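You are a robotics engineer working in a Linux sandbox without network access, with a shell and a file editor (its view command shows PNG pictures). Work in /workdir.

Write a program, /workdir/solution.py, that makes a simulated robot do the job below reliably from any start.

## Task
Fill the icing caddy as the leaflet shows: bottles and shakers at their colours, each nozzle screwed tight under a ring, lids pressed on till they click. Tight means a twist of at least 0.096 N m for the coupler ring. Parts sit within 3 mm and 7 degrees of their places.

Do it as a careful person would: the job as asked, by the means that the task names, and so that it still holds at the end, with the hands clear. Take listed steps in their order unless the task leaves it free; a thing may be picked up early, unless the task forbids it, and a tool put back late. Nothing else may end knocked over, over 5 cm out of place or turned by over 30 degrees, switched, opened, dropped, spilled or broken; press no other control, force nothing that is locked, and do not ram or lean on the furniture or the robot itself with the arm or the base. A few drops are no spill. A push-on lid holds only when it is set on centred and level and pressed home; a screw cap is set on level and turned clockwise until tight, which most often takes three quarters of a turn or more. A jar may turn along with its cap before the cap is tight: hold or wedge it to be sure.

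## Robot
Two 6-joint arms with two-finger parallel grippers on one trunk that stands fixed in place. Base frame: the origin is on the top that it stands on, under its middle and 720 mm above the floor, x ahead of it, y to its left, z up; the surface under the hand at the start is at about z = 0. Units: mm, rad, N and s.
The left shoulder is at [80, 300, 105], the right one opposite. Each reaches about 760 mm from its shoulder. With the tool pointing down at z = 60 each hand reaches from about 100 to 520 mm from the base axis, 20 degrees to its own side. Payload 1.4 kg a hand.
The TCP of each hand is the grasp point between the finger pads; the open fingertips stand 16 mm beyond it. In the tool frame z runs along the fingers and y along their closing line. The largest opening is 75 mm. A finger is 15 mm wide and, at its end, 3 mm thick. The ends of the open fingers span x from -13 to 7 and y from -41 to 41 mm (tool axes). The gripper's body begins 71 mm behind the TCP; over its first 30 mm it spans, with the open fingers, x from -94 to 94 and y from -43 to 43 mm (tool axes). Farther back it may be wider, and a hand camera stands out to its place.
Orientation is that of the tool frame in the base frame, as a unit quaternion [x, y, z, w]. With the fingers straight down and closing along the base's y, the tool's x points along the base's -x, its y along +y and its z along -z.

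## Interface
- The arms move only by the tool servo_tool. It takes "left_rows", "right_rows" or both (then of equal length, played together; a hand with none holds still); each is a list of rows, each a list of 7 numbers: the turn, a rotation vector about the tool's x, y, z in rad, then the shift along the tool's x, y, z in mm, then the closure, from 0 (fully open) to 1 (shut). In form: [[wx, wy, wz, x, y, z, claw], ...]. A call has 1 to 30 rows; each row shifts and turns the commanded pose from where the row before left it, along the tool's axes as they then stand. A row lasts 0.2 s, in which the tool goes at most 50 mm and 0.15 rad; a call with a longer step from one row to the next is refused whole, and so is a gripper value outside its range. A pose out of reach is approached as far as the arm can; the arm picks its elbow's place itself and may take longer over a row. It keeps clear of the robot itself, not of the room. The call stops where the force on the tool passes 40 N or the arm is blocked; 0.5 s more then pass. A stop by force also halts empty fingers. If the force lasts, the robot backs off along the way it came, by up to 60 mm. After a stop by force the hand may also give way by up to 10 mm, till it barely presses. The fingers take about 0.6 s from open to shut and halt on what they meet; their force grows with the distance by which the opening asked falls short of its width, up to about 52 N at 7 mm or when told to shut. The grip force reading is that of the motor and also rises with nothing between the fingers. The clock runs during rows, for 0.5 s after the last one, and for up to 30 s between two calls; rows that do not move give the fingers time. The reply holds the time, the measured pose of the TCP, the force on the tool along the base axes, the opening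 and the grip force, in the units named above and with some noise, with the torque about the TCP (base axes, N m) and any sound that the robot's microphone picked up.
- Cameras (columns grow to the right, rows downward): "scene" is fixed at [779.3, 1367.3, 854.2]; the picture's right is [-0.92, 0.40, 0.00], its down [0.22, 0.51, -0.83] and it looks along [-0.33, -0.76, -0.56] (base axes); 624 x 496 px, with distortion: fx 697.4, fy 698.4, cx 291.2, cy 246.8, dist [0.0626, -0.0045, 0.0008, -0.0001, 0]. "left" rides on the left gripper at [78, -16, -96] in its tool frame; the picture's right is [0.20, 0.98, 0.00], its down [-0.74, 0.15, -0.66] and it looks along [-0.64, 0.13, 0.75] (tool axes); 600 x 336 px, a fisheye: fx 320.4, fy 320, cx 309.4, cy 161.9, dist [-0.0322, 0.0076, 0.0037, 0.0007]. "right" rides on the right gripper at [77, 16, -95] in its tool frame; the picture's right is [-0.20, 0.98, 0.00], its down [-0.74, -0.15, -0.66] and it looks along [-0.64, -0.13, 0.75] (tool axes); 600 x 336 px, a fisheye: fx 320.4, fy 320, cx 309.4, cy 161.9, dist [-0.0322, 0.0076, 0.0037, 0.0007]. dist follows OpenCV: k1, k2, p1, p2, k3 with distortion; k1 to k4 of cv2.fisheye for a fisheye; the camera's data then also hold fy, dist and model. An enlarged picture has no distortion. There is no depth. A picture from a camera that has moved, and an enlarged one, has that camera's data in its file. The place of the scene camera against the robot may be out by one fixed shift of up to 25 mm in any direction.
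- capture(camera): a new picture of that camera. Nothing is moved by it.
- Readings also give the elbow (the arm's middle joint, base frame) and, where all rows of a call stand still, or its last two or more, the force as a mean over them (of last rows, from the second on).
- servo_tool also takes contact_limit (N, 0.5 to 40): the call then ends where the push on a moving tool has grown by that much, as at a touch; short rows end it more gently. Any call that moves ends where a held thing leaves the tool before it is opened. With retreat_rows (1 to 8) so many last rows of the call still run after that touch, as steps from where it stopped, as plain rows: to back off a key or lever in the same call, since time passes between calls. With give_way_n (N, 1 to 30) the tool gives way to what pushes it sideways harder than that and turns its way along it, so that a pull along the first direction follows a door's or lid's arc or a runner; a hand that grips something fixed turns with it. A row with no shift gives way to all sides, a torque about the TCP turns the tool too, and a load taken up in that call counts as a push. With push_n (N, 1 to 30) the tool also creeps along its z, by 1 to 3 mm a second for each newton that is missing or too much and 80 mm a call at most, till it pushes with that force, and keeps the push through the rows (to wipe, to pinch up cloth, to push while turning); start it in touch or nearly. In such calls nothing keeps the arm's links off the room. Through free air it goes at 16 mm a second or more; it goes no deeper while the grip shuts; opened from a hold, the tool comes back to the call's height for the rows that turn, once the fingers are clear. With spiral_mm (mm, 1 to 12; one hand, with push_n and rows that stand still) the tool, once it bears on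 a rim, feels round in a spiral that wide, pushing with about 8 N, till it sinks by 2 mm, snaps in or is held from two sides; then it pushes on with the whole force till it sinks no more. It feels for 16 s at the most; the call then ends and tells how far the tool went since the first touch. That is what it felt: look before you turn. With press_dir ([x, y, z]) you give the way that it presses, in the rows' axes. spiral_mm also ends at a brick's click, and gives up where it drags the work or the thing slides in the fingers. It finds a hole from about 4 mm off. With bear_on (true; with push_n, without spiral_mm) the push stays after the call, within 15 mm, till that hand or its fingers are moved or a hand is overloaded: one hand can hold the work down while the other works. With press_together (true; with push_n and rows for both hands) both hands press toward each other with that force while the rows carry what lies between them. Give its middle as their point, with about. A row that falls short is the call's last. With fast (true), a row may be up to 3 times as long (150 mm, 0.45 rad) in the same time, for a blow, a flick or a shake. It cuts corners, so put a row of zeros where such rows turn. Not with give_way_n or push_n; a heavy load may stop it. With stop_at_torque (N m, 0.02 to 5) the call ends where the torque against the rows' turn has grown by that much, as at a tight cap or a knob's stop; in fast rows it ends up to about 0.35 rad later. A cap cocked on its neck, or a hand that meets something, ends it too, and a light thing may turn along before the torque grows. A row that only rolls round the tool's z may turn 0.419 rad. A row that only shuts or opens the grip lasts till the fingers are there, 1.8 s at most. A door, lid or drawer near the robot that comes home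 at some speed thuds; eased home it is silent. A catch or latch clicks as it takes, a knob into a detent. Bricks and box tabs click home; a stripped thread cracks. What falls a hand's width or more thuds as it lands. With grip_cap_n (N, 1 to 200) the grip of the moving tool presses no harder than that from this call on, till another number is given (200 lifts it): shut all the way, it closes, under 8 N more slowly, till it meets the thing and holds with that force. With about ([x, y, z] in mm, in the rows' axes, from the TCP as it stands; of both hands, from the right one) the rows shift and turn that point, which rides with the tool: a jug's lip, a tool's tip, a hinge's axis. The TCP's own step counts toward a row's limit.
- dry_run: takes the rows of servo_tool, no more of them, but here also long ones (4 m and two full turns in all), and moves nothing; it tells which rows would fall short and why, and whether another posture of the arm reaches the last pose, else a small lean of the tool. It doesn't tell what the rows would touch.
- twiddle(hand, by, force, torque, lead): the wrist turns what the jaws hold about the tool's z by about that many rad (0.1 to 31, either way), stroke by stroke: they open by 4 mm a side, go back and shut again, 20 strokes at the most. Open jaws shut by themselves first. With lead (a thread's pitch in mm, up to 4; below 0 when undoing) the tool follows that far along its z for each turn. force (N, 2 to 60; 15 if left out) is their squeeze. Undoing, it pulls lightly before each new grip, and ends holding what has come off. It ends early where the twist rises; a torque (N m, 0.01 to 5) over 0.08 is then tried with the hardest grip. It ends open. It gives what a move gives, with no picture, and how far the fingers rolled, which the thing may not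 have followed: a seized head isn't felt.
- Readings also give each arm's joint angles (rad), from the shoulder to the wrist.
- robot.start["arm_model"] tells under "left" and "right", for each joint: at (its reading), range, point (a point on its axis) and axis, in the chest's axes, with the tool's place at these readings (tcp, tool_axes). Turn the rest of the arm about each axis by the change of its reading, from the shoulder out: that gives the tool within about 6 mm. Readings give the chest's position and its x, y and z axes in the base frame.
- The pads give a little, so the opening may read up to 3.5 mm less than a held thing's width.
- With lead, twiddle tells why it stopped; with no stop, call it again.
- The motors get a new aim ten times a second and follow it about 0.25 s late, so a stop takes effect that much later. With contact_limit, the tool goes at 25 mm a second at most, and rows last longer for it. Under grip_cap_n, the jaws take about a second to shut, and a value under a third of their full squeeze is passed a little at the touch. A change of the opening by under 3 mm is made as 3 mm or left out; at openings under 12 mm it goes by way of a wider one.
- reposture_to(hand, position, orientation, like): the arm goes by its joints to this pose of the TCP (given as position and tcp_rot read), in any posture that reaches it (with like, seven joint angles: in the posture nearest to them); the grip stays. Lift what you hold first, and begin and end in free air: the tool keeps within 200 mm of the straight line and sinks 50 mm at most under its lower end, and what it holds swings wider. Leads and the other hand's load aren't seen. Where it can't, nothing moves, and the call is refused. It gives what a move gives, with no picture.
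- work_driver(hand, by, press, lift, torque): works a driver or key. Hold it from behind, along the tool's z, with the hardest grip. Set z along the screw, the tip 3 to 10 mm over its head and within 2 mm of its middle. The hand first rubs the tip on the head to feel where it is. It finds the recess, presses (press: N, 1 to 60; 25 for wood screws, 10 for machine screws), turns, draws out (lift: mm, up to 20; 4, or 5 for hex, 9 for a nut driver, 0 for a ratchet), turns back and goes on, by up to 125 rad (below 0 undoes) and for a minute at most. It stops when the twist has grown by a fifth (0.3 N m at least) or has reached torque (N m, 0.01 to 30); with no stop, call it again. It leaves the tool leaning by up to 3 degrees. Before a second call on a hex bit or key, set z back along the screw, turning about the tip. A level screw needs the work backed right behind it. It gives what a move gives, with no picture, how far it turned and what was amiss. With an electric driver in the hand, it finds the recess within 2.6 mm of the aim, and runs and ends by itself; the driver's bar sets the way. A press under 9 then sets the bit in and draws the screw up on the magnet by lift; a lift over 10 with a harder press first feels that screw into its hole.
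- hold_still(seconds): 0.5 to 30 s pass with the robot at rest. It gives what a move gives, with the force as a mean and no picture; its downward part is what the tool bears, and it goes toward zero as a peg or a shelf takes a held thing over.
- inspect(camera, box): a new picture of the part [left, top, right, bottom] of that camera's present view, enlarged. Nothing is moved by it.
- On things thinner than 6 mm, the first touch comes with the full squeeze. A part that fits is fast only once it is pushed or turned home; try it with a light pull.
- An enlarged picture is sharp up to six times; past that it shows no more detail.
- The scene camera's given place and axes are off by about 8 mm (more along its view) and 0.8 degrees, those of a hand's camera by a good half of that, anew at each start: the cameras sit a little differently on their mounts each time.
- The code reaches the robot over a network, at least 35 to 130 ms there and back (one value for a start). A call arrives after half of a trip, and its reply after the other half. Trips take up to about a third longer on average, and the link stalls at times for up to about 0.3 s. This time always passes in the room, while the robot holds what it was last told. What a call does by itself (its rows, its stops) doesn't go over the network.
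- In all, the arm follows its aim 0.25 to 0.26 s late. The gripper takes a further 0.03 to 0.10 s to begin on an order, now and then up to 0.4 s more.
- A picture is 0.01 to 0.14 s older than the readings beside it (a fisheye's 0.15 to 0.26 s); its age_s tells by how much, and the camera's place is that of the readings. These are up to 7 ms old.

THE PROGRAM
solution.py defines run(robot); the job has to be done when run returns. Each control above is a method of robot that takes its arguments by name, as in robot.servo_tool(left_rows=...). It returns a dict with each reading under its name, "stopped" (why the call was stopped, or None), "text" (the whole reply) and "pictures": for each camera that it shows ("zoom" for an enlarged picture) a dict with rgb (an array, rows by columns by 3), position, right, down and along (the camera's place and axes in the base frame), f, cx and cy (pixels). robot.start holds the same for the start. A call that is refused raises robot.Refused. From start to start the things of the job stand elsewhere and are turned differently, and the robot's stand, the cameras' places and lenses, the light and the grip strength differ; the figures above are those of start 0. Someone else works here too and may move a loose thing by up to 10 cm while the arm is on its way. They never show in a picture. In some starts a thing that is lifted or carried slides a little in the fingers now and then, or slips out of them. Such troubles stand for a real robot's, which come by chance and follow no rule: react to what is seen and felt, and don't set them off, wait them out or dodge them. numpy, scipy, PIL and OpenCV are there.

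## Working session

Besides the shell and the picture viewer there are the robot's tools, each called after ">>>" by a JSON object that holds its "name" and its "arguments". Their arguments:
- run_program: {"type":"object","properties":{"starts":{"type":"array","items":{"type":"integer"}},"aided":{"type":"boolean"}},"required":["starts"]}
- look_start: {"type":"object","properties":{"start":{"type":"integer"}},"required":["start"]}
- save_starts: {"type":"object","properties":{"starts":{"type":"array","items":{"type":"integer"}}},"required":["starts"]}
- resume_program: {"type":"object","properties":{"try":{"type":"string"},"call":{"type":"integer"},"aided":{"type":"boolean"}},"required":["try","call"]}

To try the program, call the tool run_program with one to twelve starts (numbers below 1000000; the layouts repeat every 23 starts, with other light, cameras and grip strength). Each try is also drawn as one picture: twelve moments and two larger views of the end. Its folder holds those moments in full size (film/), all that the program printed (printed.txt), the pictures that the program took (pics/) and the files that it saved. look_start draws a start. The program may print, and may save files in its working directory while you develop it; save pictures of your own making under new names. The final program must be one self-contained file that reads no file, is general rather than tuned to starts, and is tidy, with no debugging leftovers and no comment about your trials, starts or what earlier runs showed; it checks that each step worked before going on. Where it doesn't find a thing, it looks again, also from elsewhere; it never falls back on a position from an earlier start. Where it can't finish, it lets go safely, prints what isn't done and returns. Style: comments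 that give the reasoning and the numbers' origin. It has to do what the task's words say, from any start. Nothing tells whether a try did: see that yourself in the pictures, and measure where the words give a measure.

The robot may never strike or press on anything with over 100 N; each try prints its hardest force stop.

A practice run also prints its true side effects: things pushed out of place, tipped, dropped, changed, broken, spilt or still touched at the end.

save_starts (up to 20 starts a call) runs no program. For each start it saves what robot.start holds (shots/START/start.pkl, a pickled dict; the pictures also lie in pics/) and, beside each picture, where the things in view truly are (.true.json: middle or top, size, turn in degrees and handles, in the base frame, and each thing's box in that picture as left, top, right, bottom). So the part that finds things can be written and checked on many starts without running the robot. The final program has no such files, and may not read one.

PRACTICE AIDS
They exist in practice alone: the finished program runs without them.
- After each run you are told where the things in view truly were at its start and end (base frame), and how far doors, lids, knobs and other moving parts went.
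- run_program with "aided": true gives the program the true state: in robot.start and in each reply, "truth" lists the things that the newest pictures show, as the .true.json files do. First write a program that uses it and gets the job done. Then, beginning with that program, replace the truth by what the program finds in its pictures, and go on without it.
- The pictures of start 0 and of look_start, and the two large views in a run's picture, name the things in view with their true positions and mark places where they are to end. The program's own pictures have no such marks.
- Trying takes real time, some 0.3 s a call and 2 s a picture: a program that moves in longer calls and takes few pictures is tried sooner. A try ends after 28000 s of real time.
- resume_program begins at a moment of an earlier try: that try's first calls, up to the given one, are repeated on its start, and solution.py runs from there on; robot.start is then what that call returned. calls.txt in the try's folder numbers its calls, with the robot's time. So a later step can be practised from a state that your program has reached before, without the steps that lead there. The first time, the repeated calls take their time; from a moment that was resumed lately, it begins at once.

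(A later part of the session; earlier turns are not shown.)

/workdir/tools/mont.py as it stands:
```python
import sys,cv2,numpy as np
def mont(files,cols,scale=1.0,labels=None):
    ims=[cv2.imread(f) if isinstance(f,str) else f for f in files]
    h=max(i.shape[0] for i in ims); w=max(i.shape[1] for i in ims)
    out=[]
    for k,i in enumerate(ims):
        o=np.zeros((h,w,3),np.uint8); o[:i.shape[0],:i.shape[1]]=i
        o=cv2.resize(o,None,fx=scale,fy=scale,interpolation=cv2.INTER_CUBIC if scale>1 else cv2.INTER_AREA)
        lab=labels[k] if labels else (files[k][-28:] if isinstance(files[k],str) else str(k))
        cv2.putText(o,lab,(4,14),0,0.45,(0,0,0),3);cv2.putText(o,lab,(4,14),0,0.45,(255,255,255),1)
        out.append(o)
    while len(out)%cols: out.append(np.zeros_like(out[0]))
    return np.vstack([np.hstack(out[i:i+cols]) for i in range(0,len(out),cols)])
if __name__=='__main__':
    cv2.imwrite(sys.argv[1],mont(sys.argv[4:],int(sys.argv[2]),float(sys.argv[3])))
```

View /workdir/v/b.png

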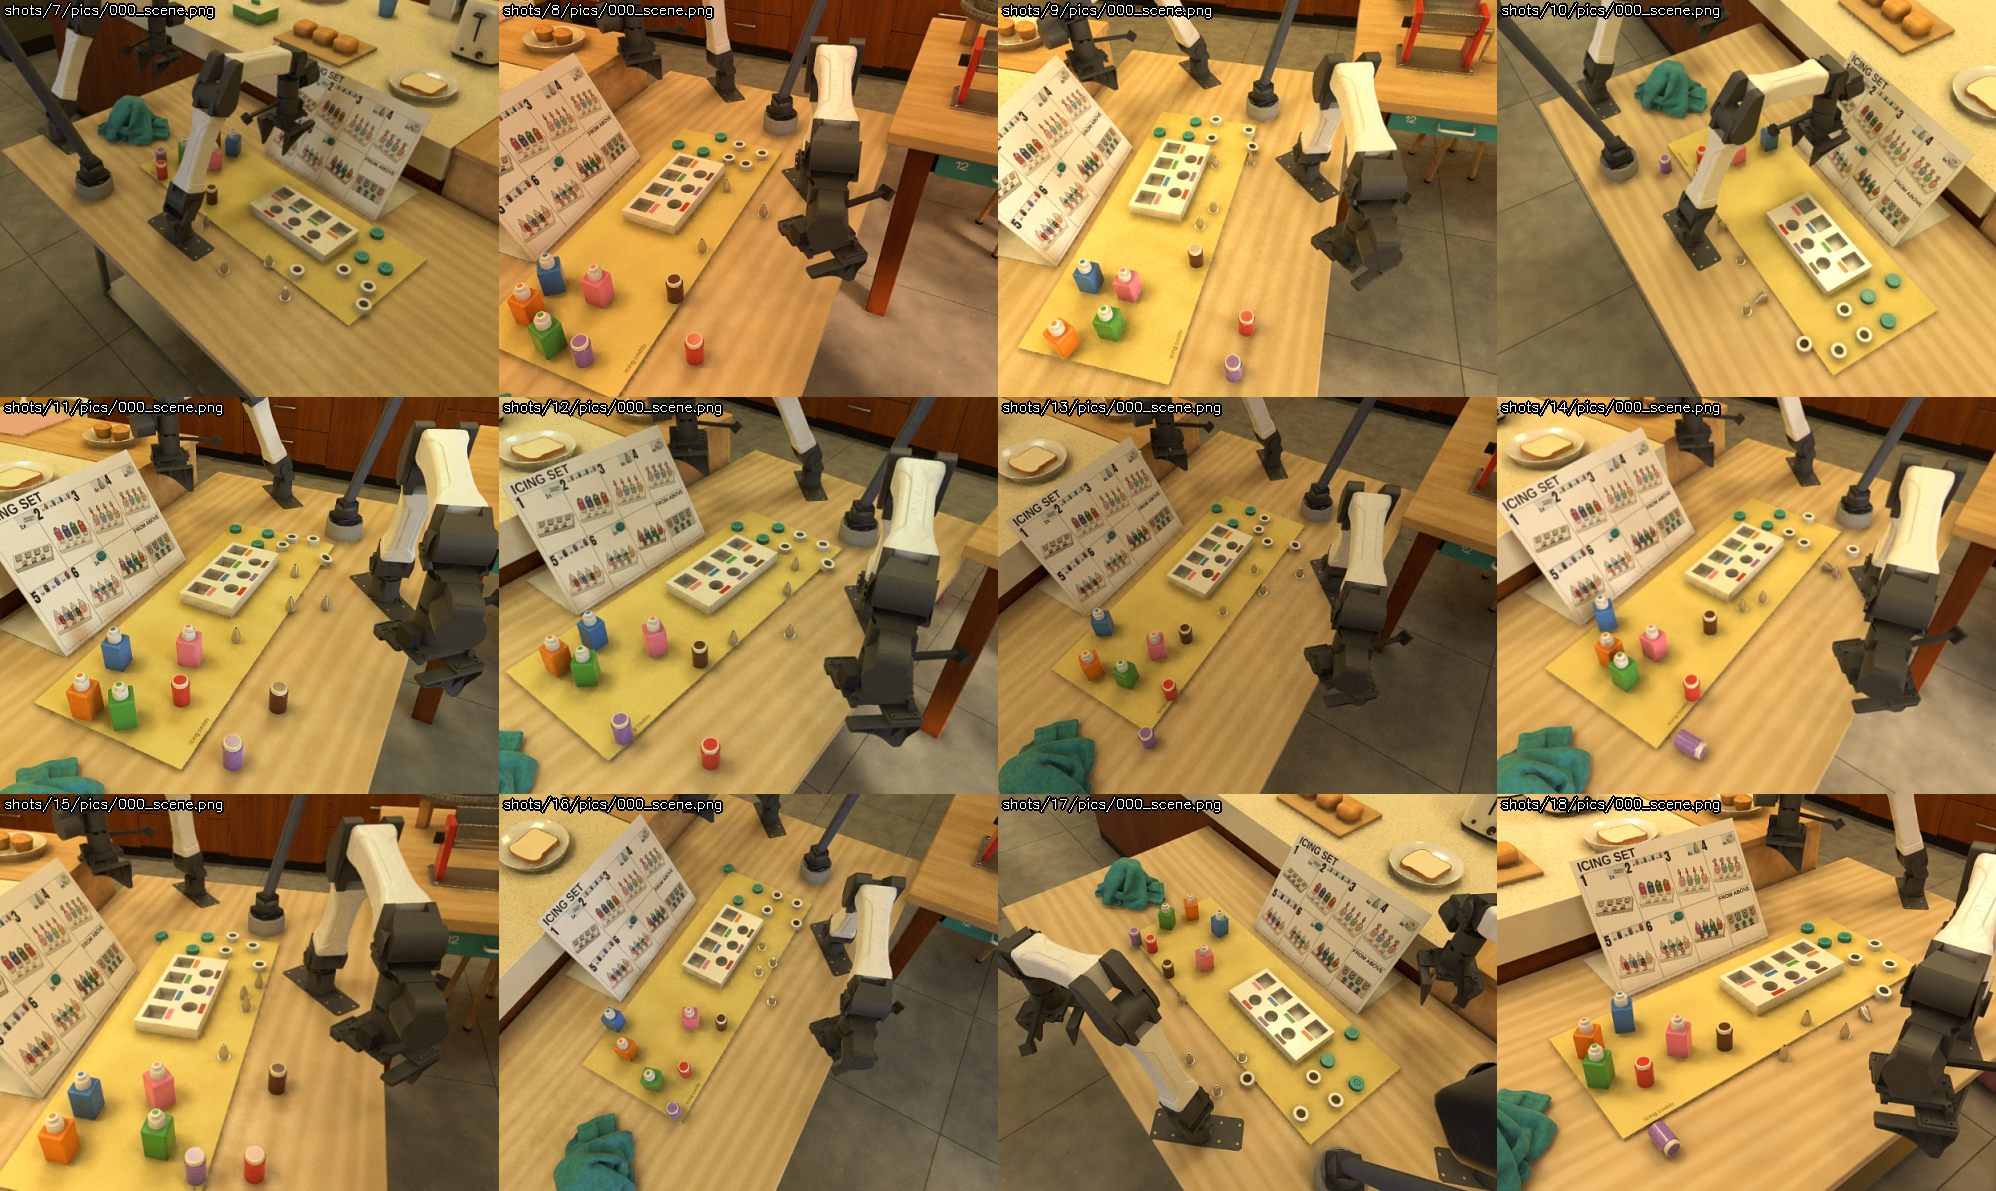

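```bash
cd /workdir; python3 tools/mont.py v/b.png 4 0.8 shots/{19,20,21,22}/pics/000_scene.png
cat > solution.py <<'E'
import numpy as np
def run(robot):
    print([a for a in dir(robot) if not a.startswith('_')])
    print(robot.start.get('truth'))
    r=robot.inspect(camera='scene',box=[350,50,600,290]); print(r['text']); print({k:(v if k!='rgb' else v.shape) for k,v in r['pictures']['zoom'].items()})
    for b in ([380,70,490,170],[470,100,590,210],[355,140,465,240],[440,180,560,285],[305,205,465,325],[380,270,560,400],[250,240,400,400],[170,130,320,260]):
        r=robot.inspect(camera='scene',box=b)
        print(r['text'])
E
```

```text
(no output)
```

>>> {"name": "run_program", "arguments": {"starts": [2], "aided": true}}

```text
start 2: the program ran to its end; ended at 1 s after 9 calls; force stops 0; side effects: none; picture: runs/003_start2/film.png
truly, at the start (base frame, mm): sprinkle shaker middle [164.0, -66.0, 32.0], turned 176.0 degrees; icing bottle middle [290.0, -145.0, 49.0], turned -90.0 degrees; icing nozzle middle [139.0, -336.0, 19.0], turned -51.0 degrees; icing bottle middle [394.0, -134.0, 49.0], turned -47.0 degrees; icing nozzle middle [138.0, -468.0, 19.0], turned -156.0 degrees; icing bottle middle [290.0, -60.0, 49.0], turned -90.0 degrees; icing nozzle middle [218.0, -524.0, 22.0], turned 13.0 degrees; icing bottle middle [362.0, -30.0, 49.0], turned -145.0 degrees; icing nozzle middle [111.0, -574.0, 8.0], turned -94.0 degrees; sprinkle shaker middle [229.0, -89.0, 32.0], turned -156.0 degrees; sprinkle shaker middle [182.0, -265.0, 32.0], turned 169.0 degrees; coupler ring middle [260.0, -665.0, 14.0], turned -90.0 degrees; coupler ring middle [260.0, -735.0, 14.0], turned -90.0 degrees; coupler ring middle [163.0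, -662.0, 14.0], turned -94.0 degrees; coupler ring middle [45.0, -623.0, 8.0], turned 88.0 degrees; shaker lid middle [330.0, -665.0, 13.0], turned -90.0 degrees
truly, at the end (base frame, mm): sprinkle shaker middle [164.0, -66.0, 32.0], turned 176.0 degrees; icing bottle middle [290.0, -145.0, 49.0], turned -90.0 degrees; icing nozzle middle [139.0, -336.0, 19.0], turned -51.0 degrees; icing bottle middle [394.0, -134.0, 49.0], turned -47.0 degrees; icing nozzle middle [138.0, -468.0, 19.0], turned -156.0 degrees; icing bottle middle [290.0, -60.0, 49.0], turned -90.0 degrees; icing nozzle middle [218.0, -524.0, 22.0], turned 13.0 degrees; icing bottle middle [362.0, -30.0, 49.0], turned -145.0 degrees; icing nozzle middle [111.0, -574.0, 8.0], turned -94.0 degrees; sprinkle shaker middle [229.0, -89.0, 32.0], turned -156.0 degrees; sprinkle shaker middle [182.0, -265.0, 32.0], turned 169.0 degrees; coupler ring middle [260.0, -665.0, 14.0], turned -90.0 degrees; coupler ring middle [260.0, -735.0, 14.0], turned -90.0 degrees; coupler ring middle [163.0, -662.0, 14.0], turned -94.0 degrees; coupler ring middle [45.0, -623.0, 8.0], turned 88.0 degrees; shaker lid middle [330.0, -665.0, 13.0], turned -90.0 degrees
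-2.0, 40.0]}, {'name': 'icing bottle', 'centre': [394.0, -134.0, 49.0], 'size': [40.0, 40.0, 86.0], 'yaw': -47.0, 'tilt': 0, 'foot_top_z': [6.0, 92.0]}, {'name': 'icing nozzle', 'centre': [138.0, -468.0, 19.0], 'size': [24.0, 22.0, 32.0], 'yaw': -156.0, 'tilt': 19, 'foot_top_z': [-1.0, 39.0]}, {'name': 'icing bottle', 'centre': [290.0, -60.0, 49.0], 'size': [40.0, 40.0, 86.0], 'yaw': -90.0, 'tilt': 0, 'foot_top_z': [6.0, 92.0]}, {'name': 'icing nozzle', 'centre': [218.0, -524.0, 22.0], 'size': [24.0, 22.0, 32.0], 'yaw': 13.0, 'tilt': 0, 'foot_top_z': [6.0, 38.0]}, {'name': 'icing bottle', 'centre': [362.0, -30.0, 49.0], 'size': [40.0, 40.0, 86.0], 'yaw': -145.0, 'tilt': 0, 'foot_top_z': [6.0, 92.0]}, {'name': 'icing nozzle', 'centre': [111.0, -574.0, 8.0], 'size': [24.0, 22.0, 32.0], 'yaw': -94.0, 'tilt': 105, 'foot_top_z': [-12.0, 27.0]}, {'name': 'sprinkle shaker', 'centre': [229.0, -89.0, 32.0], 'size': [32.0, 32.0, 52.0], 'yaw': -156.0, 'tilt': 0, 'foot_top_z': [6.0, 58.0]}, {'name': 'sprinkle shaker', 'centre': [182.0, -265.0, 32.0], 'size': [32.0, 32.0, 52.0], 'yaw': 169.0, 'tilt': 0, 'foot_top_z': [6.0, 58.0]}, {'name': 'coupler ring', 'centre': [260.0, -665.0, 14.0], 'size': [34.0, 34.0, 15.0], 'yaw': -90.0, 'tilt': 0, 'foot_top_z': [6.0, 21.0]}, {'name': 'coupler ring', 'centre': [260.0, -735.0, 14.0], 'size': [34.0, 34.0, 15.0], 'yaw': -90.0, 'tilt': 0, 'foot_top_z': [6.0, 21.0]}, {'name': 'coupler ring', 'centre': [163.0, -662.0, 14.0], 'size': [34.0, 34.0, 15.0], 'yaw': -94.0, 'tilt': 0, 'foot_top_z': [6.0, 21.0]}, {'name': 'coupler ring', 'centre': [45.0, -623.0, 8.0], 'size': [34.0, 34.0, 15.0], 'yaw': 88.0, 'tilt': 0, 'foot_top_z': [0.0, 15.0]}, {'name': 'shaker lid', 'centre': [330.0, -665.0, 13.0], 'size': [34.0, 34.0, 13.0], 'yaw': -90.0, 'tilt': 0, 'foot_top_z':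 [6.0, 19.0]}]
2.08 times; it has an f, cx and cy of its own
{'position': array([ -537.6, -1132.4,   905. ]), 'right': array([ 0.7252, -0.6886,  0.    ]), 'down': array([-0.42  , -0.4423, -0.7925]), 'along': array([ 0.5457,  0.5747, -0.6099]), 'f': 1451.1, 'cx': -66.2, 'cy': 406.9, 'age_s': 0.096, 'rgb': (497, 624, 3)}
4.99 times; it has an f, cx and cy of its own
4.55 times; it has an f, cx and cy of its own
4.98 times; it has an f, cx and cy of its own
4.75 times; it has an f, cx and cy of its own
3.92 times; it has an f, cx and cy of its own
3.51 times; it has an f, cx and cy of its own
3.12 times; it has an f, cx and cy of its own
3.83 times; it has an f, cx and cy of its own
```

View /workdir/v/b.png

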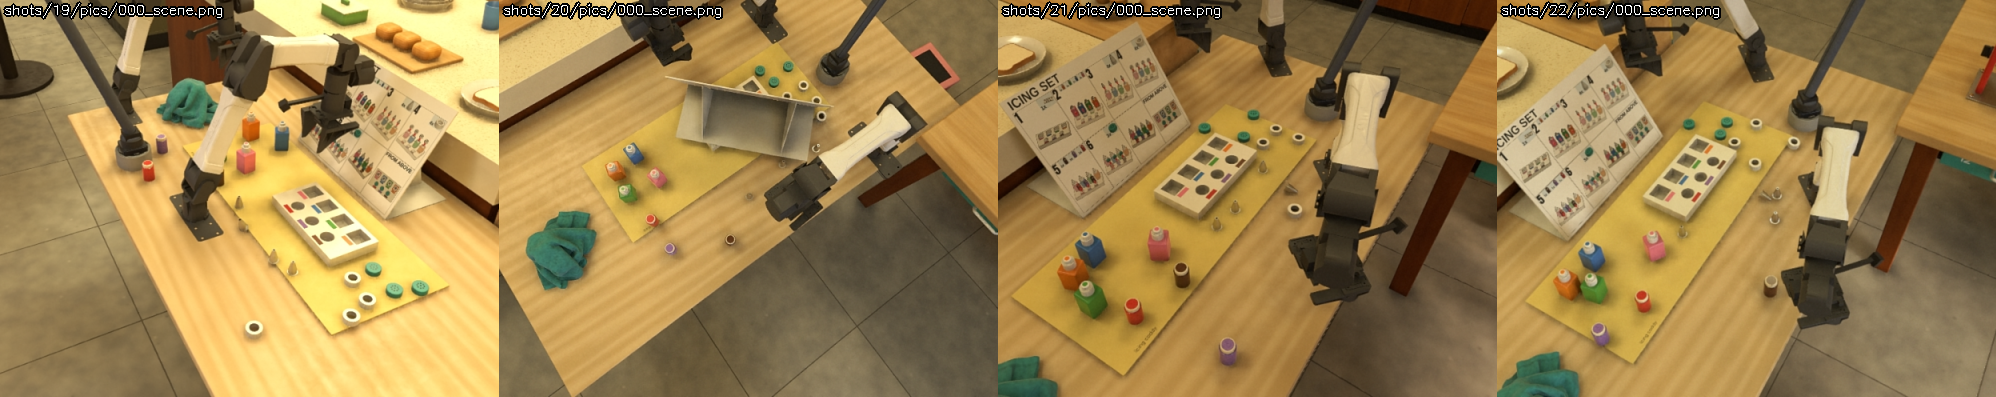

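```bash
cd /workdir; ls runs/003_start2 runs/003_start2/*/; cat runs/003_start2/calls.txt; head -c 600 runs/003_start2/printed.txt; python3 tools/mont.py v/a.png 2 1.4 runs/003_start2/pics/00{2,3,4,5}_*.png;  python3 tools/mont.py v/b.png 2 1.3 runs/003_start2/pics/00{6,7,8,9}_*.png; python3 - <<'E'
import cv2,numpy as np
a=cv2.imread('shots/20/pics/000_scene.png')[20:320,100:540]
a=cv2.resize(a,None,fx=2.5,fy=2.5,interpolation=cv2.INTER_CUBIC)
b=np.vstack([cv2.imread('shots/20/pics/000_left.png'),cv2.imread('shots/20/pics/000_right.png')])
o=np.zeros((750,1700,3),np.uint8);o[:,:1100]=a;o[:672,1100:]=b
cv2.imwrite('v/c.png',o)
E
```

```text
runs/003_start2:
calls.txt
film
film.png
pics
printed.txt
solution.py

runs/003_start2/film/:
00_0s.png
01_0s.png
02_0s.png
03_0s.png
04_0s.png
05_0s.png
06_1s.png
07_1s.png
08_1s.png
09_1s.png
10_1s.png
11_1s.png

runs/003_start2/pics/:
000_left.json
000_left.png
000_right.json
000_right.png
000_scene.json
000_scene.png
001_zoom.json
001_zoom.png
002_zoom.json
002_zoom.png
003_zoom.json
003_zoom.png
004_zoom.json
004_zoom.png
005_zoom.json
005_zoom.png
006_zoom.json
006_zoom.png
007_zoom.json
007_zoom.png
008_zoom.json
008_zoom.png
009_zoom.json
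009_zoom.png
1 0.1 s inspect
2 0.2 s inspect
3 0.3 s inspect
4 0.5 s inspect
5 0.6 s inspect
6 0.7 s inspect
7 0.8 s inspect
8 0.9 s inspect
9 1.1 s inspect
['Refused', 'start']
[{'name': 'sprinkle shaker', 'centre': [164.0, -66.0, 32.0], 'size': [32.0, 32.0, 52.0], 'yaw': 176.0, 'tilt': 0, 'foot_top_z': [6.0, 58.0]}, {'name': 'icing bottle', 'centre': [290.0, -145.0, 49.0], 'size': [40.0, 40.0, 86.0], 'yaw': -90.0, 'tilt': 0, 'foot_top_z': [6.0, 92.0]}, {'name': 'icing nozzle', 'centre': [139.0, -336.0, 19.0], 'size': [24.0, 22.0, 32.0], 'yaw': -51.0, 'tilt': 20, 'foot_top_z': [-2.0, 40.0]}, {'name': 'icing bottle', 'centre': [394.0, -134.0, 49.0], 'size': [40.0, 40.0, 86.0], 'yaw': -47.0, 'tilt': 0, 'foot_top_z': [6.0, 92.0]}, {'name': 'icing no
```

View /workdir/v/a.png

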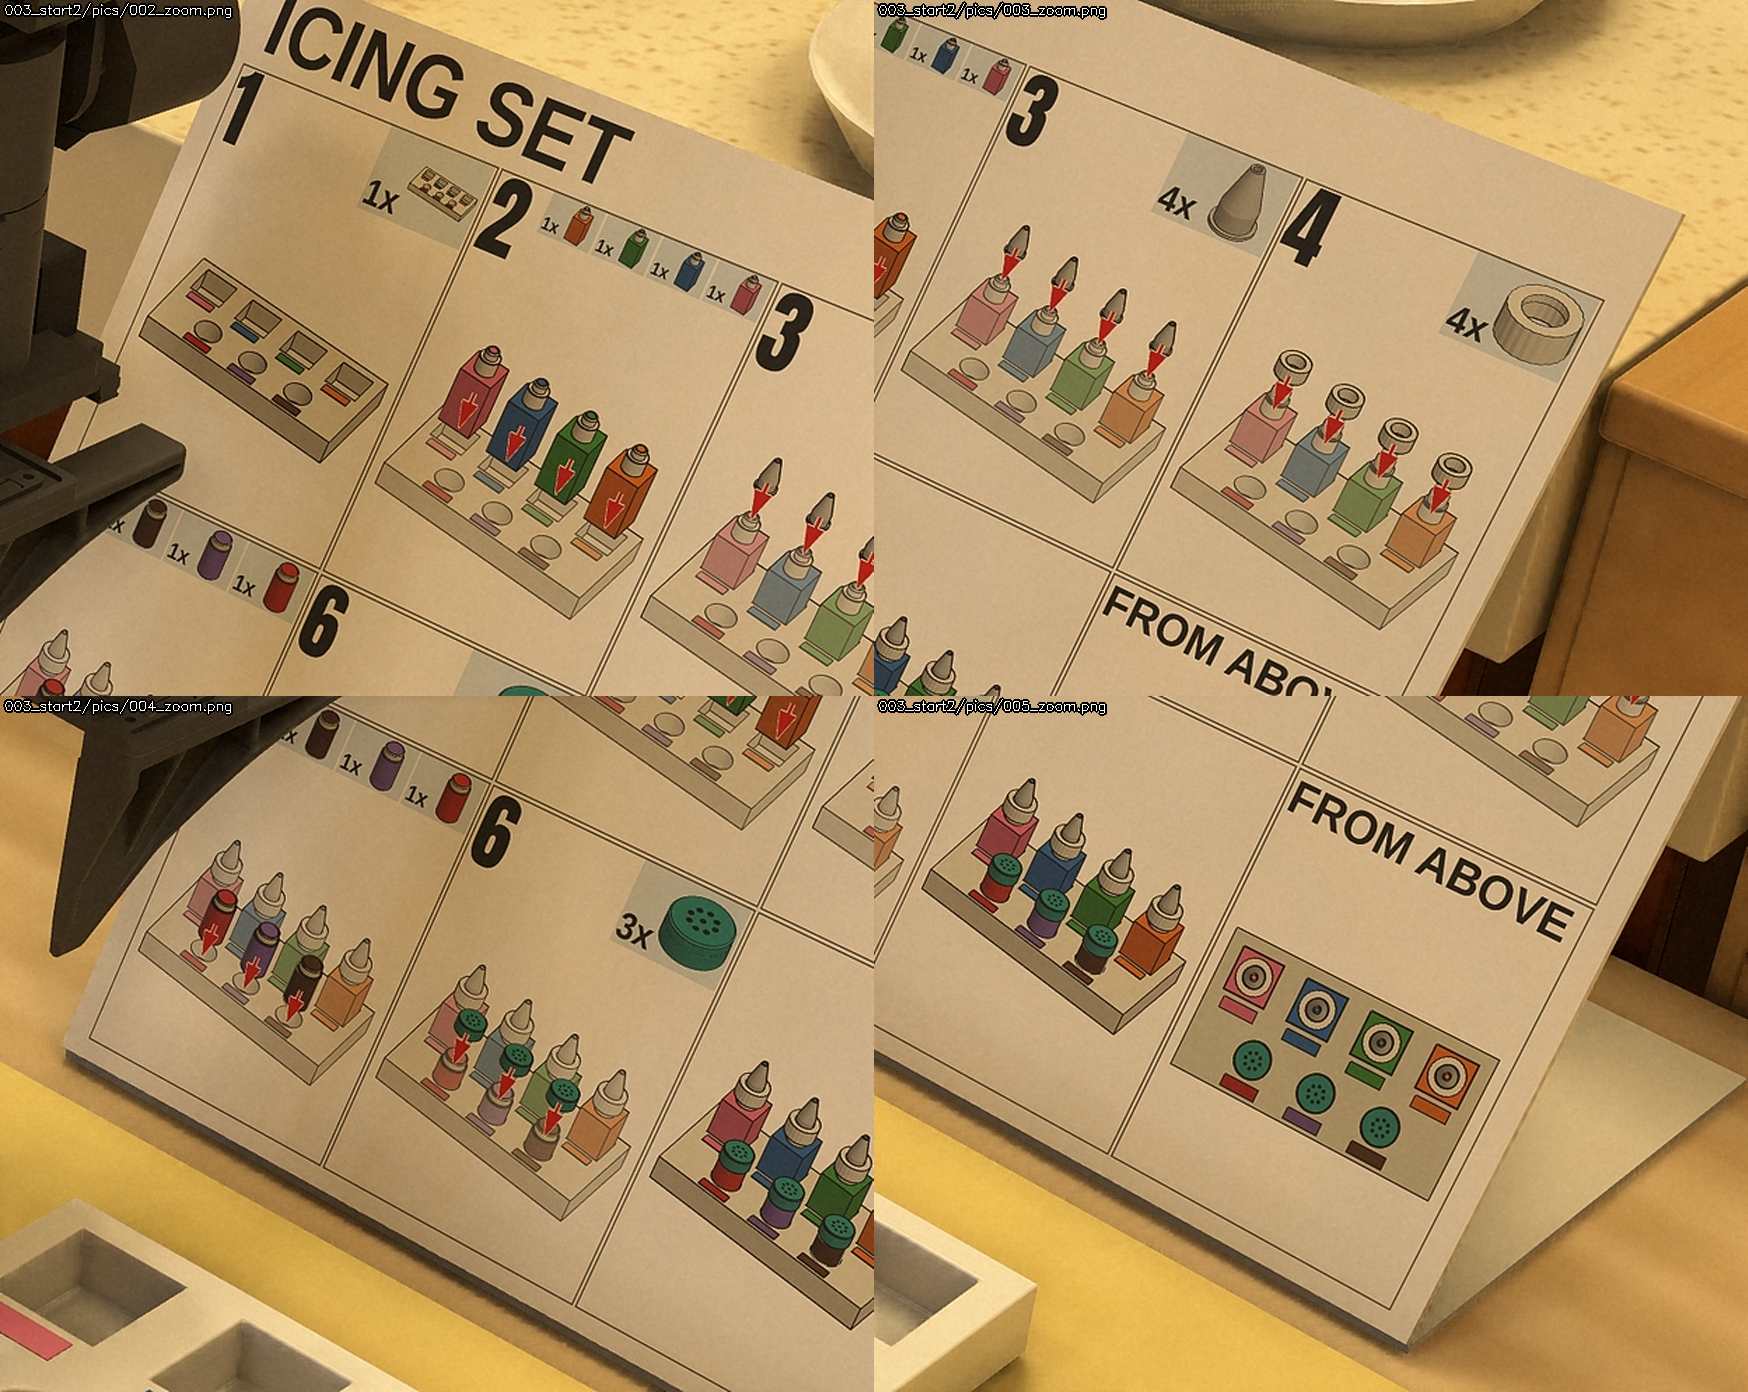

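View /workdir/v/b.png

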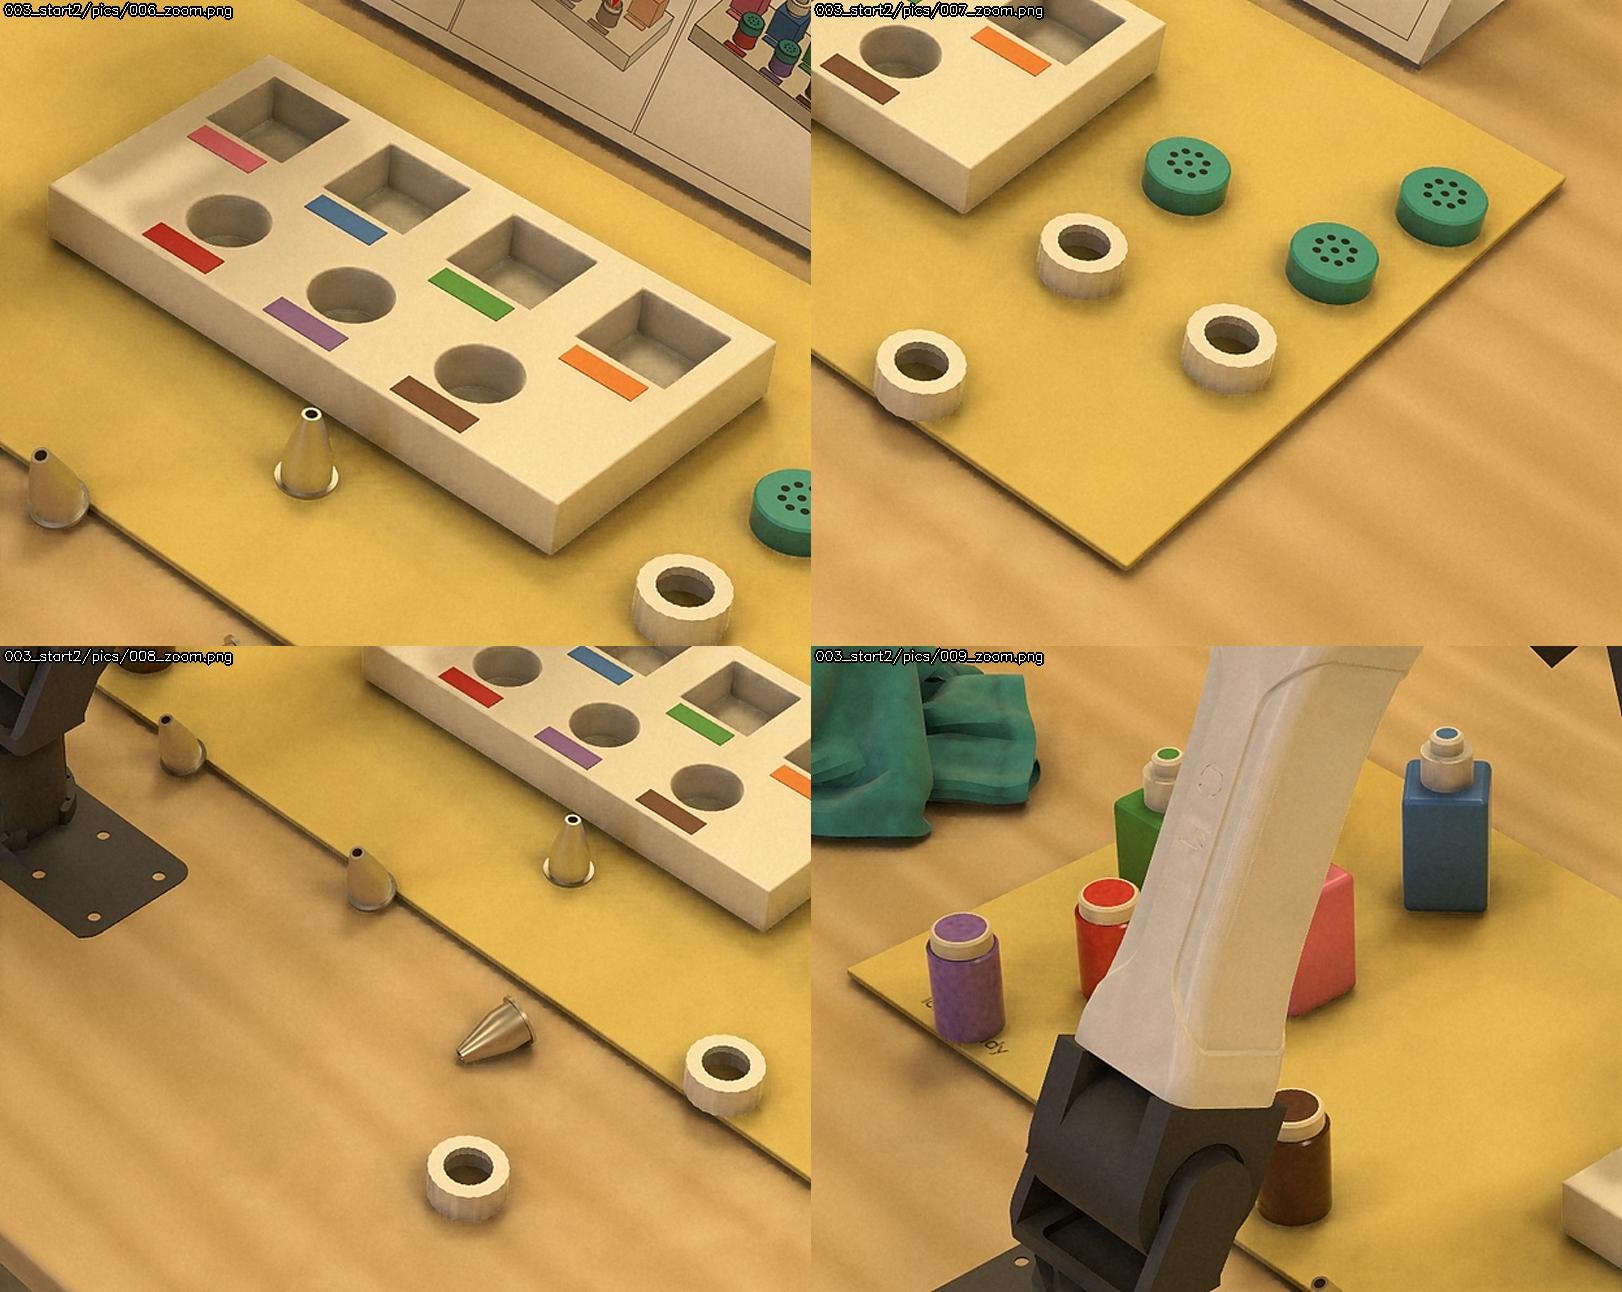

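View /workdir/v/c.png

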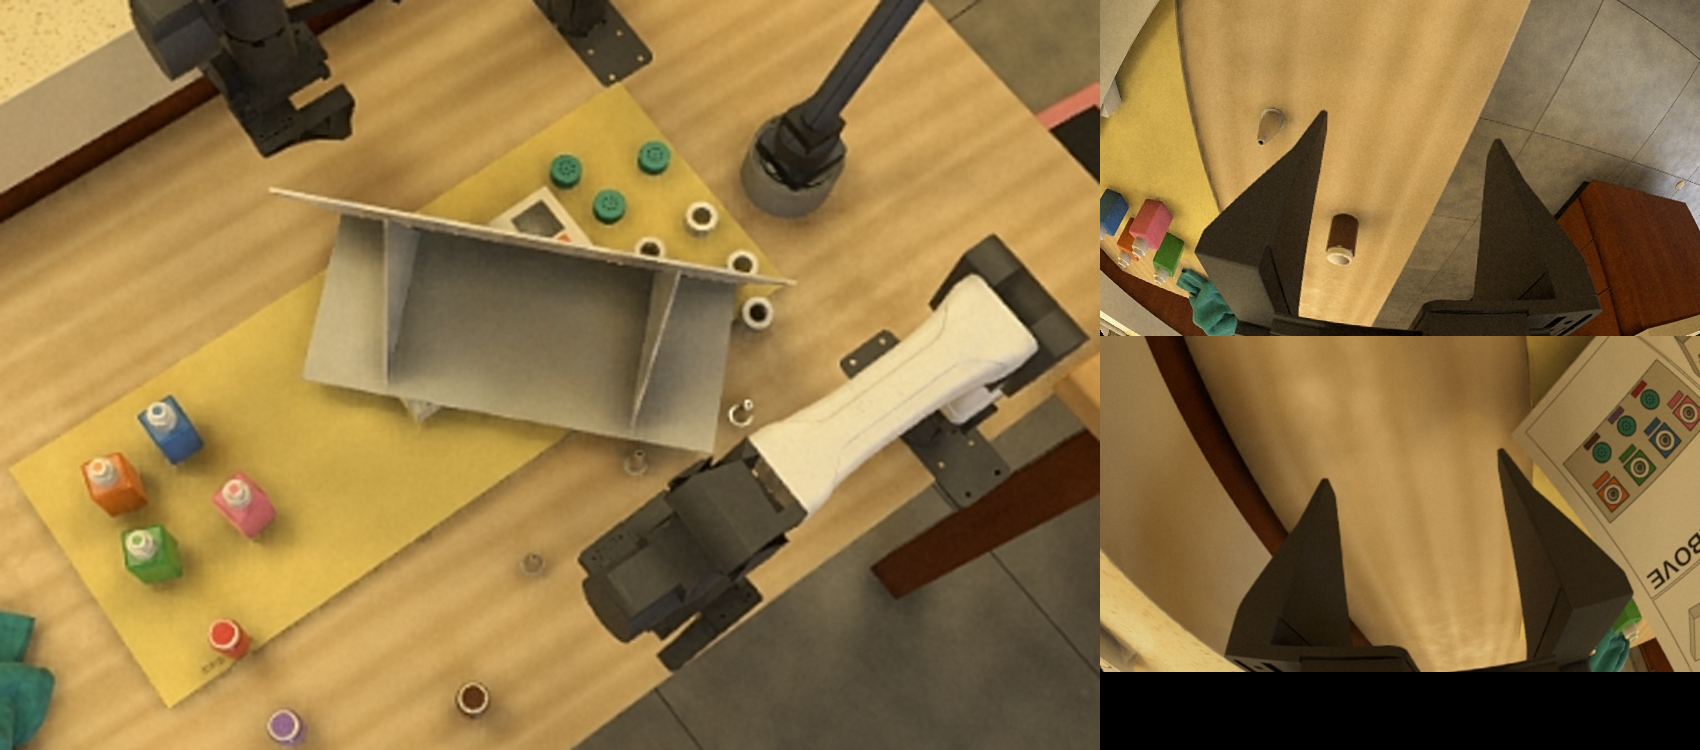

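```bash
cd /workdir; cat > solution.py <<'E'
import numpy as np, time, pickle, sys, os
from scipy.spatial.transform import Rotation as Rot
def proj(cam,P):
    d=np.array(P)-cam['position']; z=d@cam['along']
    return np.array([cam['cx']+cam['f']*(d@cam['right'])/z,cam['cy']+cam['f']*(d@cam['down'])/z])
def run(robot):
    print(os.getcwd(), os.cpu_count())
    sc=robot.start['pictures']['scene']
    def zoom(P,w):
        u=proj(sc,P); t=time.time()
        r=robot.inspect(camera='scene',box=[int(u[0]-w),int(u[1]-w*.8),int(u[0]+w),int(u[1]+w*.8)])
        print('zoom',time.time()-t,[ (t['name'],t['centre'],t['size'],t['yaw']) for t in r['truth']])
    p=np.array(robot.start['left_position'])
    zoom(p+[0,0,70],100)
    zoom([380,200,20],70)
    for k in range(3):
        t=time.time()
        r=robot.servo_tool(left_rows=[[0,0,0.2618,0,0,-5 if k==0 else 0,0]]*3)
        print('servo',time.time()-t,r.keys(),{c:list(v) for c,v in r['pictures'].items()}); print(r['text'])
        zoom(np.array(r['left_position'])+[0,0,70],100)
    t=time.time(); r=robot.capture(camera='left'); print('cap',time.time()-t,r.keys(),r['text'])
    t=time.time(); r=robot.inspect(camera='left',box=[150,50,450,250]); print('insp',time.time()-t,r.keys(),r['text'],{k:(v if k!='rgb' else v.shape) for k,v in r['pictures']['zoom'].items()})
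    t=time.time(); r=robot.hold_still(seconds=5); print('hold',time.time()-t,r.keys())
    t=time.time(); r=robot.dry_run(left_rows=[[0,0,0,500,0,0,0]]); print('dry',time.time()-t,r)
E
```

```text
(no output)
```

>>> {"name": "run_program", "arguments": {"starts": [3], "aided": true}}

```text
start 3: the program crashed; ended at 0 s after 3 calls; force stops 0; side effects: none; picture: runs/004_start3/film.png
truly, at the start (base frame, mm): sprinkle shaker middle [640.0, 554.0, 32.0], turned -113.0 degrees; icing bottle middle [564.0, 402.0, 49.0], turned -70.0 degrees; icing nozzle middle [435.0, 322.0, 22.0], turned 116.0 degrees; icing bottle middle [658.0, 339.0, 49.0], turned -135.0 degrees; icing nozzle middle [341.0, 246.0, 22.0], turned -51.0 degrees; icing bottle middle [670.0, 405.0, 49.0], turned -126.0 degrees; icing nozzle middle [257.0, 256.0, 22.0], turned 112.0 degrees; icing bottle middle [731.0, 433.0, 49.0], turned -58.0 degrees; icing nozzle middle [219.0, 234.0, 19.0], turned -137.0 degrees; sprinkle shaker middle [473.0, 618.0, 26.0], turned 64.0 degrees; sprinkle shaker middle [394.0, 464.0, 16.0], turned -136.0 degrees; coupler ring middle [209.0, 53.0, 14.0], turned -135.0 degrees; coupler ring middle [170.0, -6.0, 14.0], turned 34.0 degrees; coupler ring middle [139.0, 215.0, 8.0], turned -175.0 degrees; coupler ring middle [110.0, 53.0, 14.0], turned -135.0 degrees; shaker lid middle [258.0, 4.0, 13.0], turned -135.0 degrees
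truly, at the end (base frame, mm): sprinkle shaker middle [640.0, 554.0, 32.0], turned -113.0 degrees; icing bottle middle [564.0, 402.0, 49.0], turned -70.0 degrees; icing nozzle middle [435.0, 322.0, 22.0], turned 116.0 degrees; icing bottle middle [658.0, 339.0, 49.0], turned -135.0 degrees; icing nozzle middle [341.0, 246.0, 22.0], turned -51.0 degrees; icing bottle middle [670.0, 405.0, 49.0], turned -126.0 degrees; icing nozzle middle [257.0, 256.0, 22.0], turned 112.0 degrees; icing bottle middle [731.0, 433.0, 49.0], turned -58.0 degrees; icing nozzle middle [219.0, 234.0, 19.0], turned -137.0 degrees; sprinkle shaker middle [473.0, 618.0, 26.0], turned 64.0 degrees; sprinkle shaker middle [394.0, 464.0, 16.0], turned -136.0 degrees; coupler ring middle [209.0, 53.0, 14.0], turned -135.0 degrees; coupler ring middle [170.0, -6.0, 14.0], turned 34.0 degrees; coupler ring middle [139.0, 215.0, 8.0], turned -175.0 degrees; coupler ring middle [110.0, 53.0, 14.0], turned -135.0 degrees; shaker lid middle [258.0, 4.0, 13.0], turned -135.0 degrees
0, 22.0], [24.0, 22.0, 32.0], -51.0), ('icing bottle', [670.0, 405.0, 49.0], [40.0, 40.0, 86.0], -126.0), ('icing nozzle', [257.0, 256.0, 22.0], [24.0, 22.0, 32.0], 112.0), ('icing bottle', [731.0, 433.0, 49.0], [40.0, 40.0, 86.0], -58.0), ('icing nozzle', [219.0, 234.0, 19.0], [24.0, 22.0, 32.0], -137.0), ('sprinkle shaker', [473.0, 618.0, 26.0], [32.0, 32.0, 52.0], 64.0), ('sprinkle shaker', [394.0, 464.0, 16.0], [32.0, 32.0, 52.0], -136.0), ('coupler ring', [209.0, 53.0, 14.0], [34.0, 34.0, 15.0], -135.0), ('coupler ring', [170.0, -6.0, 14.0], [34.0, 34.0, 15.0], 34.0), ('coupler ring', [139.0, 215.0, 8.0], [34.0, 34.0, 15.0], -175.0), ('coupler ring', [110.0, 53.0, 14.0], [34.0, 34.0, 15.0], -135.0), ('shaker lid', [258.0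, 4.0, 13.0], [34.0, 34.0, 13.0], -135.0)]
zoom 0.6050088405609131 [('sprinkle shaker', [640.0, 554.0, 32.0], [32.0, 32.0, 52.0], -113.0), ('icing bottle', [564.0, 402.0, 49.0], [40.0, 40.0, 86.0], -70.0), ('icing nozzle', [435.0, 322.0, 22.0], [24.0, 22.0, 32.0], 116.0), ('icing bottle', [658.0, 339.0, 49.0], [40.0, 40.0, 86.0], -135.0), ('icing nozzle', [341.0, 246.0, 22.0], [24.0, 22.0, 32.0], -51.0), ('icing bottle', [670.0, 405.0, 49.0], [40.0, 40.0, 86.0], -126.0), ('icing nozzle', [257.0, 256.0, 22.0], [24.0, 22.0, 32.0], 112.0), ('icing bottle', [731.0, 433.0, 49.0], [40.0, 40.0, 86.0], -58.0), ('icing nozzle', [219.0, 234.0, 19.0], [24.0, 22.0, 32.0], -137.0), ('sprinkle shaker', [473.0, 618.0, 26.0], [32.0, 32.0, 52.0], 64.0), ('sprinkle shaker', [394.0, 464.0, 16.0], [32.0, 32.0, 52.0], -136.0), ('coupler ring', [209.0, 53.0, 14.0], [34.0, 34.0, 15.0], -135.0), ('coupler ring', [170.0, -6.0, 14.0], [34.0, 34.0, 15.0], 34.0), ('coupler ring', [139.0, 215.0, 8.0], [34.0, 34.0, 15.0], -175.0), ('coupler ring', [110.0, 53.0, 14.0], [34.0, 34.0, 15.0], -135.0), ('shaker lid', [258.0, 4.0, 13.0], [34.0, 34.0, 13.0], -135.0)]
Traceback (most recent call last):
  File "solution.py", line 18, in run
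    r=robot.servo_tool(left_rows=[[0,0,0.2618,0,0,-5 if k==0 else 0,0]]*3)
Refused: row 1 steps farther than a row can; nothing moved
```

```bash
cd /workdir; cut -c1-900 runs/004_start3/printed.txt | head -120; ls runs/004_start3/pics; cat runs/004_start3/calls.txt
```

```text
/workdir/runs/004_start3 2
zoom 0.8368983268737793 [('sprinkle shaker', [640.0, 554.0, 32.0], [32.0, 32.0, 52.0], -113.0), ('icing bottle', [564.0, 402.0, 49.0], [40.0, 40.0, 86.0], -70.0), ('icing nozzle', [435.0, 322.0, 22.0], [24.0, 22.0, 32.0], 116.0), ('icing bottle', [658.0, 339.0, 49.0], [40.0, 40.0, 86.0], -135.0), ('icing nozzle', [341.0, 246.0, 22.0], [24.0, 22.0, 32.0], -51.0), ('icing bottle', [670.0, 405.0, 49.0], [40.0, 40.0, 86.0], -126.0), ('icing nozzle', [257.0, 256.0, 22.0], [24.0, 22.0, 32.0], 112.0), ('icing bottle', [731.0, 433.0, 49.0], [40.0, 40.0, 86.0], -58.0), ('icing nozzle', [219.0, 234.0, 19.0], [24.0, 22.0, 32.0], -137.0), ('sprinkle shaker', [473.0, 618.0, 26.0], [32.0, 32.0, 52.0], 64.0), ('sprinkle shaker', [394.0, 464.0, 16.0], [32.0, 32.0, 52.0], -136.0), ('coupler ring', [209.0, 53.0, 14.0], [34.0, 34.0, 15.0], -135.0), ('coupler ring', [170.0, -6.0, 14.0], [34.0, 34.0, 15.0], 
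zoom 0.6050088405609131 [('sprinkle shaker', [640.0, 554.0, 32.0], [32.0, 32.0, 52.0], -113.0), ('icing bottle', [564.0, 402.0, 49.0], [40.0, 40.0, 86.0], -70.0), ('icing nozzle', [435.0, 322.0, 22.0], [24.0, 22.0, 32.0], 116.0), ('icing bottle', [658.0, 339.0, 49.0], [40.0, 40.0, 86.0], -135.0), ('icing nozzle', [341.0, 246.0, 22.0], [24.0, 22.0, 32.0], -51.0), ('icing bottle', [670.0, 405.0, 49.0], [40.0, 40.0, 86.0], -126.0), ('icing nozzle', [257.0, 256.0, 22.0], [24.0, 22.0, 32.0], 112.0), ('icing bottle', [731.0, 433.0, 49.0], [40.0, 40.0, 86.0], -58.0), ('icing nozzle', [219.0, 234.0, 19.0], [24.0, 22.0, 32.0], -137.0), ('sprinkle shaker', [473.0, 618.0, 26.0], [32.0, 32.0, 52.0], 64.0), ('sprinkle shaker', [394.0, 464.0, 16.0], [32.0, 32.0, 52.0], -136.0), ('coupler ring', [209.0, 53.0, 14.0], [34.0, 34.0, 15.0], -135.0), ('coupler ring', [170.0, -6.0, 14.0], [34.0, 34.0, 15.0], 
Traceback (most recent call last):
  File "solution.py", line 18, in run
    r=robot.servo_tool(left_rows=[[0,0,0.2618,0,0,-5 if k==0 else 0,0]]*3)
Refused: row 1 steps farther than a row can; nothing moved
000_left.json
000_left.png
000_right.json
000_right.png
000_scene.json
000_scene.png
001_zoom.json
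001_zoom.png
002_zoom.json
002_zoom.png
1 0.1 s inspect
2 0.2 s inspect
```

```bash
cd /workdir; sed -i 's/\[0,0,0.2618,0,0,-5 if k==0 else 0,0\]/[0,0,0.2618,0,0,0,0]/; s/,\[ (t\[.name.\].*$/)/' solution.py; grep -n "print('zoom" solution.py
```

```text
12:        print('zoom',time.time()-t)
```

>>> {"name": "run_program", "arguments": {"starts": [3]}}

```text
start 3: the program ran to its end; ended at 9 s after 12 calls; force stops 0; side effects: none; picture: runs/005_start3/film.png
truly, at the start (base frame, mm): sprinkle shaker middle [640.0, 554.0, 32.0], turned -113.0 degrees; icing bottle middle [564.0, 402.0, 49.0], turned -70.0 degrees; icing nozzle middle [435.0, 322.0, 22.0], turned 116.0 degrees; icing bottle middle [658.0, 339.0, 49.0], turned -135.0 degrees; icing nozzle middle [341.0, 246.0, 22.0], turned -51.0 degrees; icing bottle middle [670.0, 405.0, 49.0], turned -126.0 degrees; icing nozzle middle [257.0, 256.0, 22.0], turned 112.0 degrees; icing bottle middle [731.0, 433.0, 49.0], turned -58.0 degrees; icing nozzle middle [219.0, 234.0, 19.0], turned -137.0 degrees; sprinkle shaker middle [473.0, 618.0, 26.0], turned 64.0 degrees; sprinkle shaker middle [394.0, 464.0, 16.0], turned -136.0 degrees; coupler ring middle [209.0, 53.0, 14.0], turned -135.0 degrees; coupler ring middle [170.0, -6.0, 14.0], turned 34.0 degrees; coupler ring middle [139.0, 215.0, 8.0], turned -175.0 degrees; coupler ring middle [110.0, 53.0, 14.0], turned -135.0 degrees; shaker lid middle [258.0, 4.0, 13.0], turned -135.0 degrees
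truly, at the end (base frame, mm): sprinkle shaker middle [640.0, 554.0, 32.0], turned -113.0 degrees; icing bottle middle [564.0, 402.0, 49.0], turned -70.0 degrees; icing nozzle middle [435.0, 322.0, 22.0], turned 116.0 degrees; icing bottle middle [658.0, 339.0, 49.0], turned -135.0 degrees; icing nozzle middle [341.0, 246.0, 22.0], turned -51.0 degrees; icing bottle middle [670.0, 405.0, 49.0], turned -126.0 degrees; icing nozzle middle [257.0, 256.0, 22.0], turned 112.0 degrees; icing bottle middle [731.0, 433.0, 49.0], turned -58.0 degrees; icing nozzle middle [219.0, 234.0, 19.0], turned -137.0 degrees; sprinkle shaker middle [473.0, 618.0, 26.0], turned 64.0 degrees; sprinkle shaker middle [394.0, 464.0, 16.0], turned -136.0 degrees; coupler ring middle [209.0, 53.0, 14.0], turned -135.0 degrees; coupler ring middle [170.0, -6.0, 14.0], turned 34.0 degrees; coupler ring middle [139.0, 215.0, 8.0], turned -175.0 degrees; coupler ring middle [110.0, 53.0, 14.0], turned -135.0 degrees; shaker lid middle [258.0, 4.0, 13.0], turned -135.0 degrees
_position', 'right_tcp_rot', 'right_wrist_force', 'right_moment', 'right_opening', 'right_grip_force', 'right_joint angles', 'right_elbow', "left joints allow a turn about the tool's z of", 'chest position', 'chest axes', 'pictures']) {}
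time: 3.1
left_position: [188.3, 627.7, 102.9]
left_tcp_rot: [0.462, 0.887, -0.013, -0.004]
left_wrist_force: [1.7, 2.3, 1.0]
left_moment: [0.0, 0.02, 0.02]
left_opening: 74.9
left_grip_force: 0.1
left_joint angles: [-1.082, 0.246, 0.0, 1.635, 1.286, 1.578, -2.044]
left_elbow: [100.2, 374.9, 361.1]
left hand out of reach, approached as far as the arm can: row 1 (row 1: joint 6 at its end (1 is at the shoulder); short by 1.0 mm and 0.262 rad)
right_position: [388.7, -219.1, 121.9]
right_tcp_rot: [-0.003, 1.0, 0.006, -0.011]
right_wrist_force: [0.6, 0.3, -0.3]
right_moment: [-0.01, -0.01, -0.02]
right_opening: 74.9
right_grip_force: 0.1
right_joint angles: [0.208, 0.445, 0.0, 1.293, 1.421, 1.555, 0.201]
right_elbow: [191.0, -272.0, 342.9]
left joints allow a turn about the tool's z of: [0.0, -4.189]
chest position: [0.1, 0.1, 105.2]
chest axes: [[1.0, 0.0, 0.0], [0.0, 1.0, 0.0], [0.0, 0.0, 1.0]]
zoom 0.6309108734130859
cap 1.3443572521209717 dict_keys(['stopped', 'text', 'taken', 'pictures']) taken
insp 0.8027298450469971 dict_keys(['stopped', 'text', '1.74 times; it has an f, cx and cy of its own', 'pictures']) 1.74 times; it has an f, cx and cy of its own {'position': array([132.2, 684.3, 197.7]), 'right': array([ 0.6867,  0.7265, -0.0281]), 'down': array([ 0.5606, -0.5046,  0.6566]), 'along': array([ 0.4628, -0.4667, -0.7537]), 'f': 558.2, 'cx': 322.2, 'cy': 325.8, 'age_s': 0.207, 'rgb': (600, 600, 3)}
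hold 2.4503564834594727 dict_keys(['stopped', 'text', 'time', 'left_position', 'left_tcp_rot', 'left_wrist_force', 'left_mean force', 'left_moment', 'left_opening', 'left_grip_force', 'left_joint angles', 'left_elbow', 'right_position', 'right_tcp_rot', 'right_wrist_force', 'right_mean force', 'right_moment', 'right_opening', 'right_grip_force', 'right_joint angles', 'right_elbow', 'chest position', 'chest axes', 'pictures'])
dry 0.6080243587493896 {'stopped': None, 'text': 'left hand would fall short: row 1 (row 1: joint 6 at its end (1 is at the shoulder); short by 497.0 mm and 0.0 rad; no clear posture reaches the last pose from here)', 'left hand would fall short': 'row 1 (row 1: joint 6 at its end (1 is at the shoulder); short by 497.0 mm and 0.0 rad; no clear posture reaches the last pose from here)', 'pictures': {}}
```

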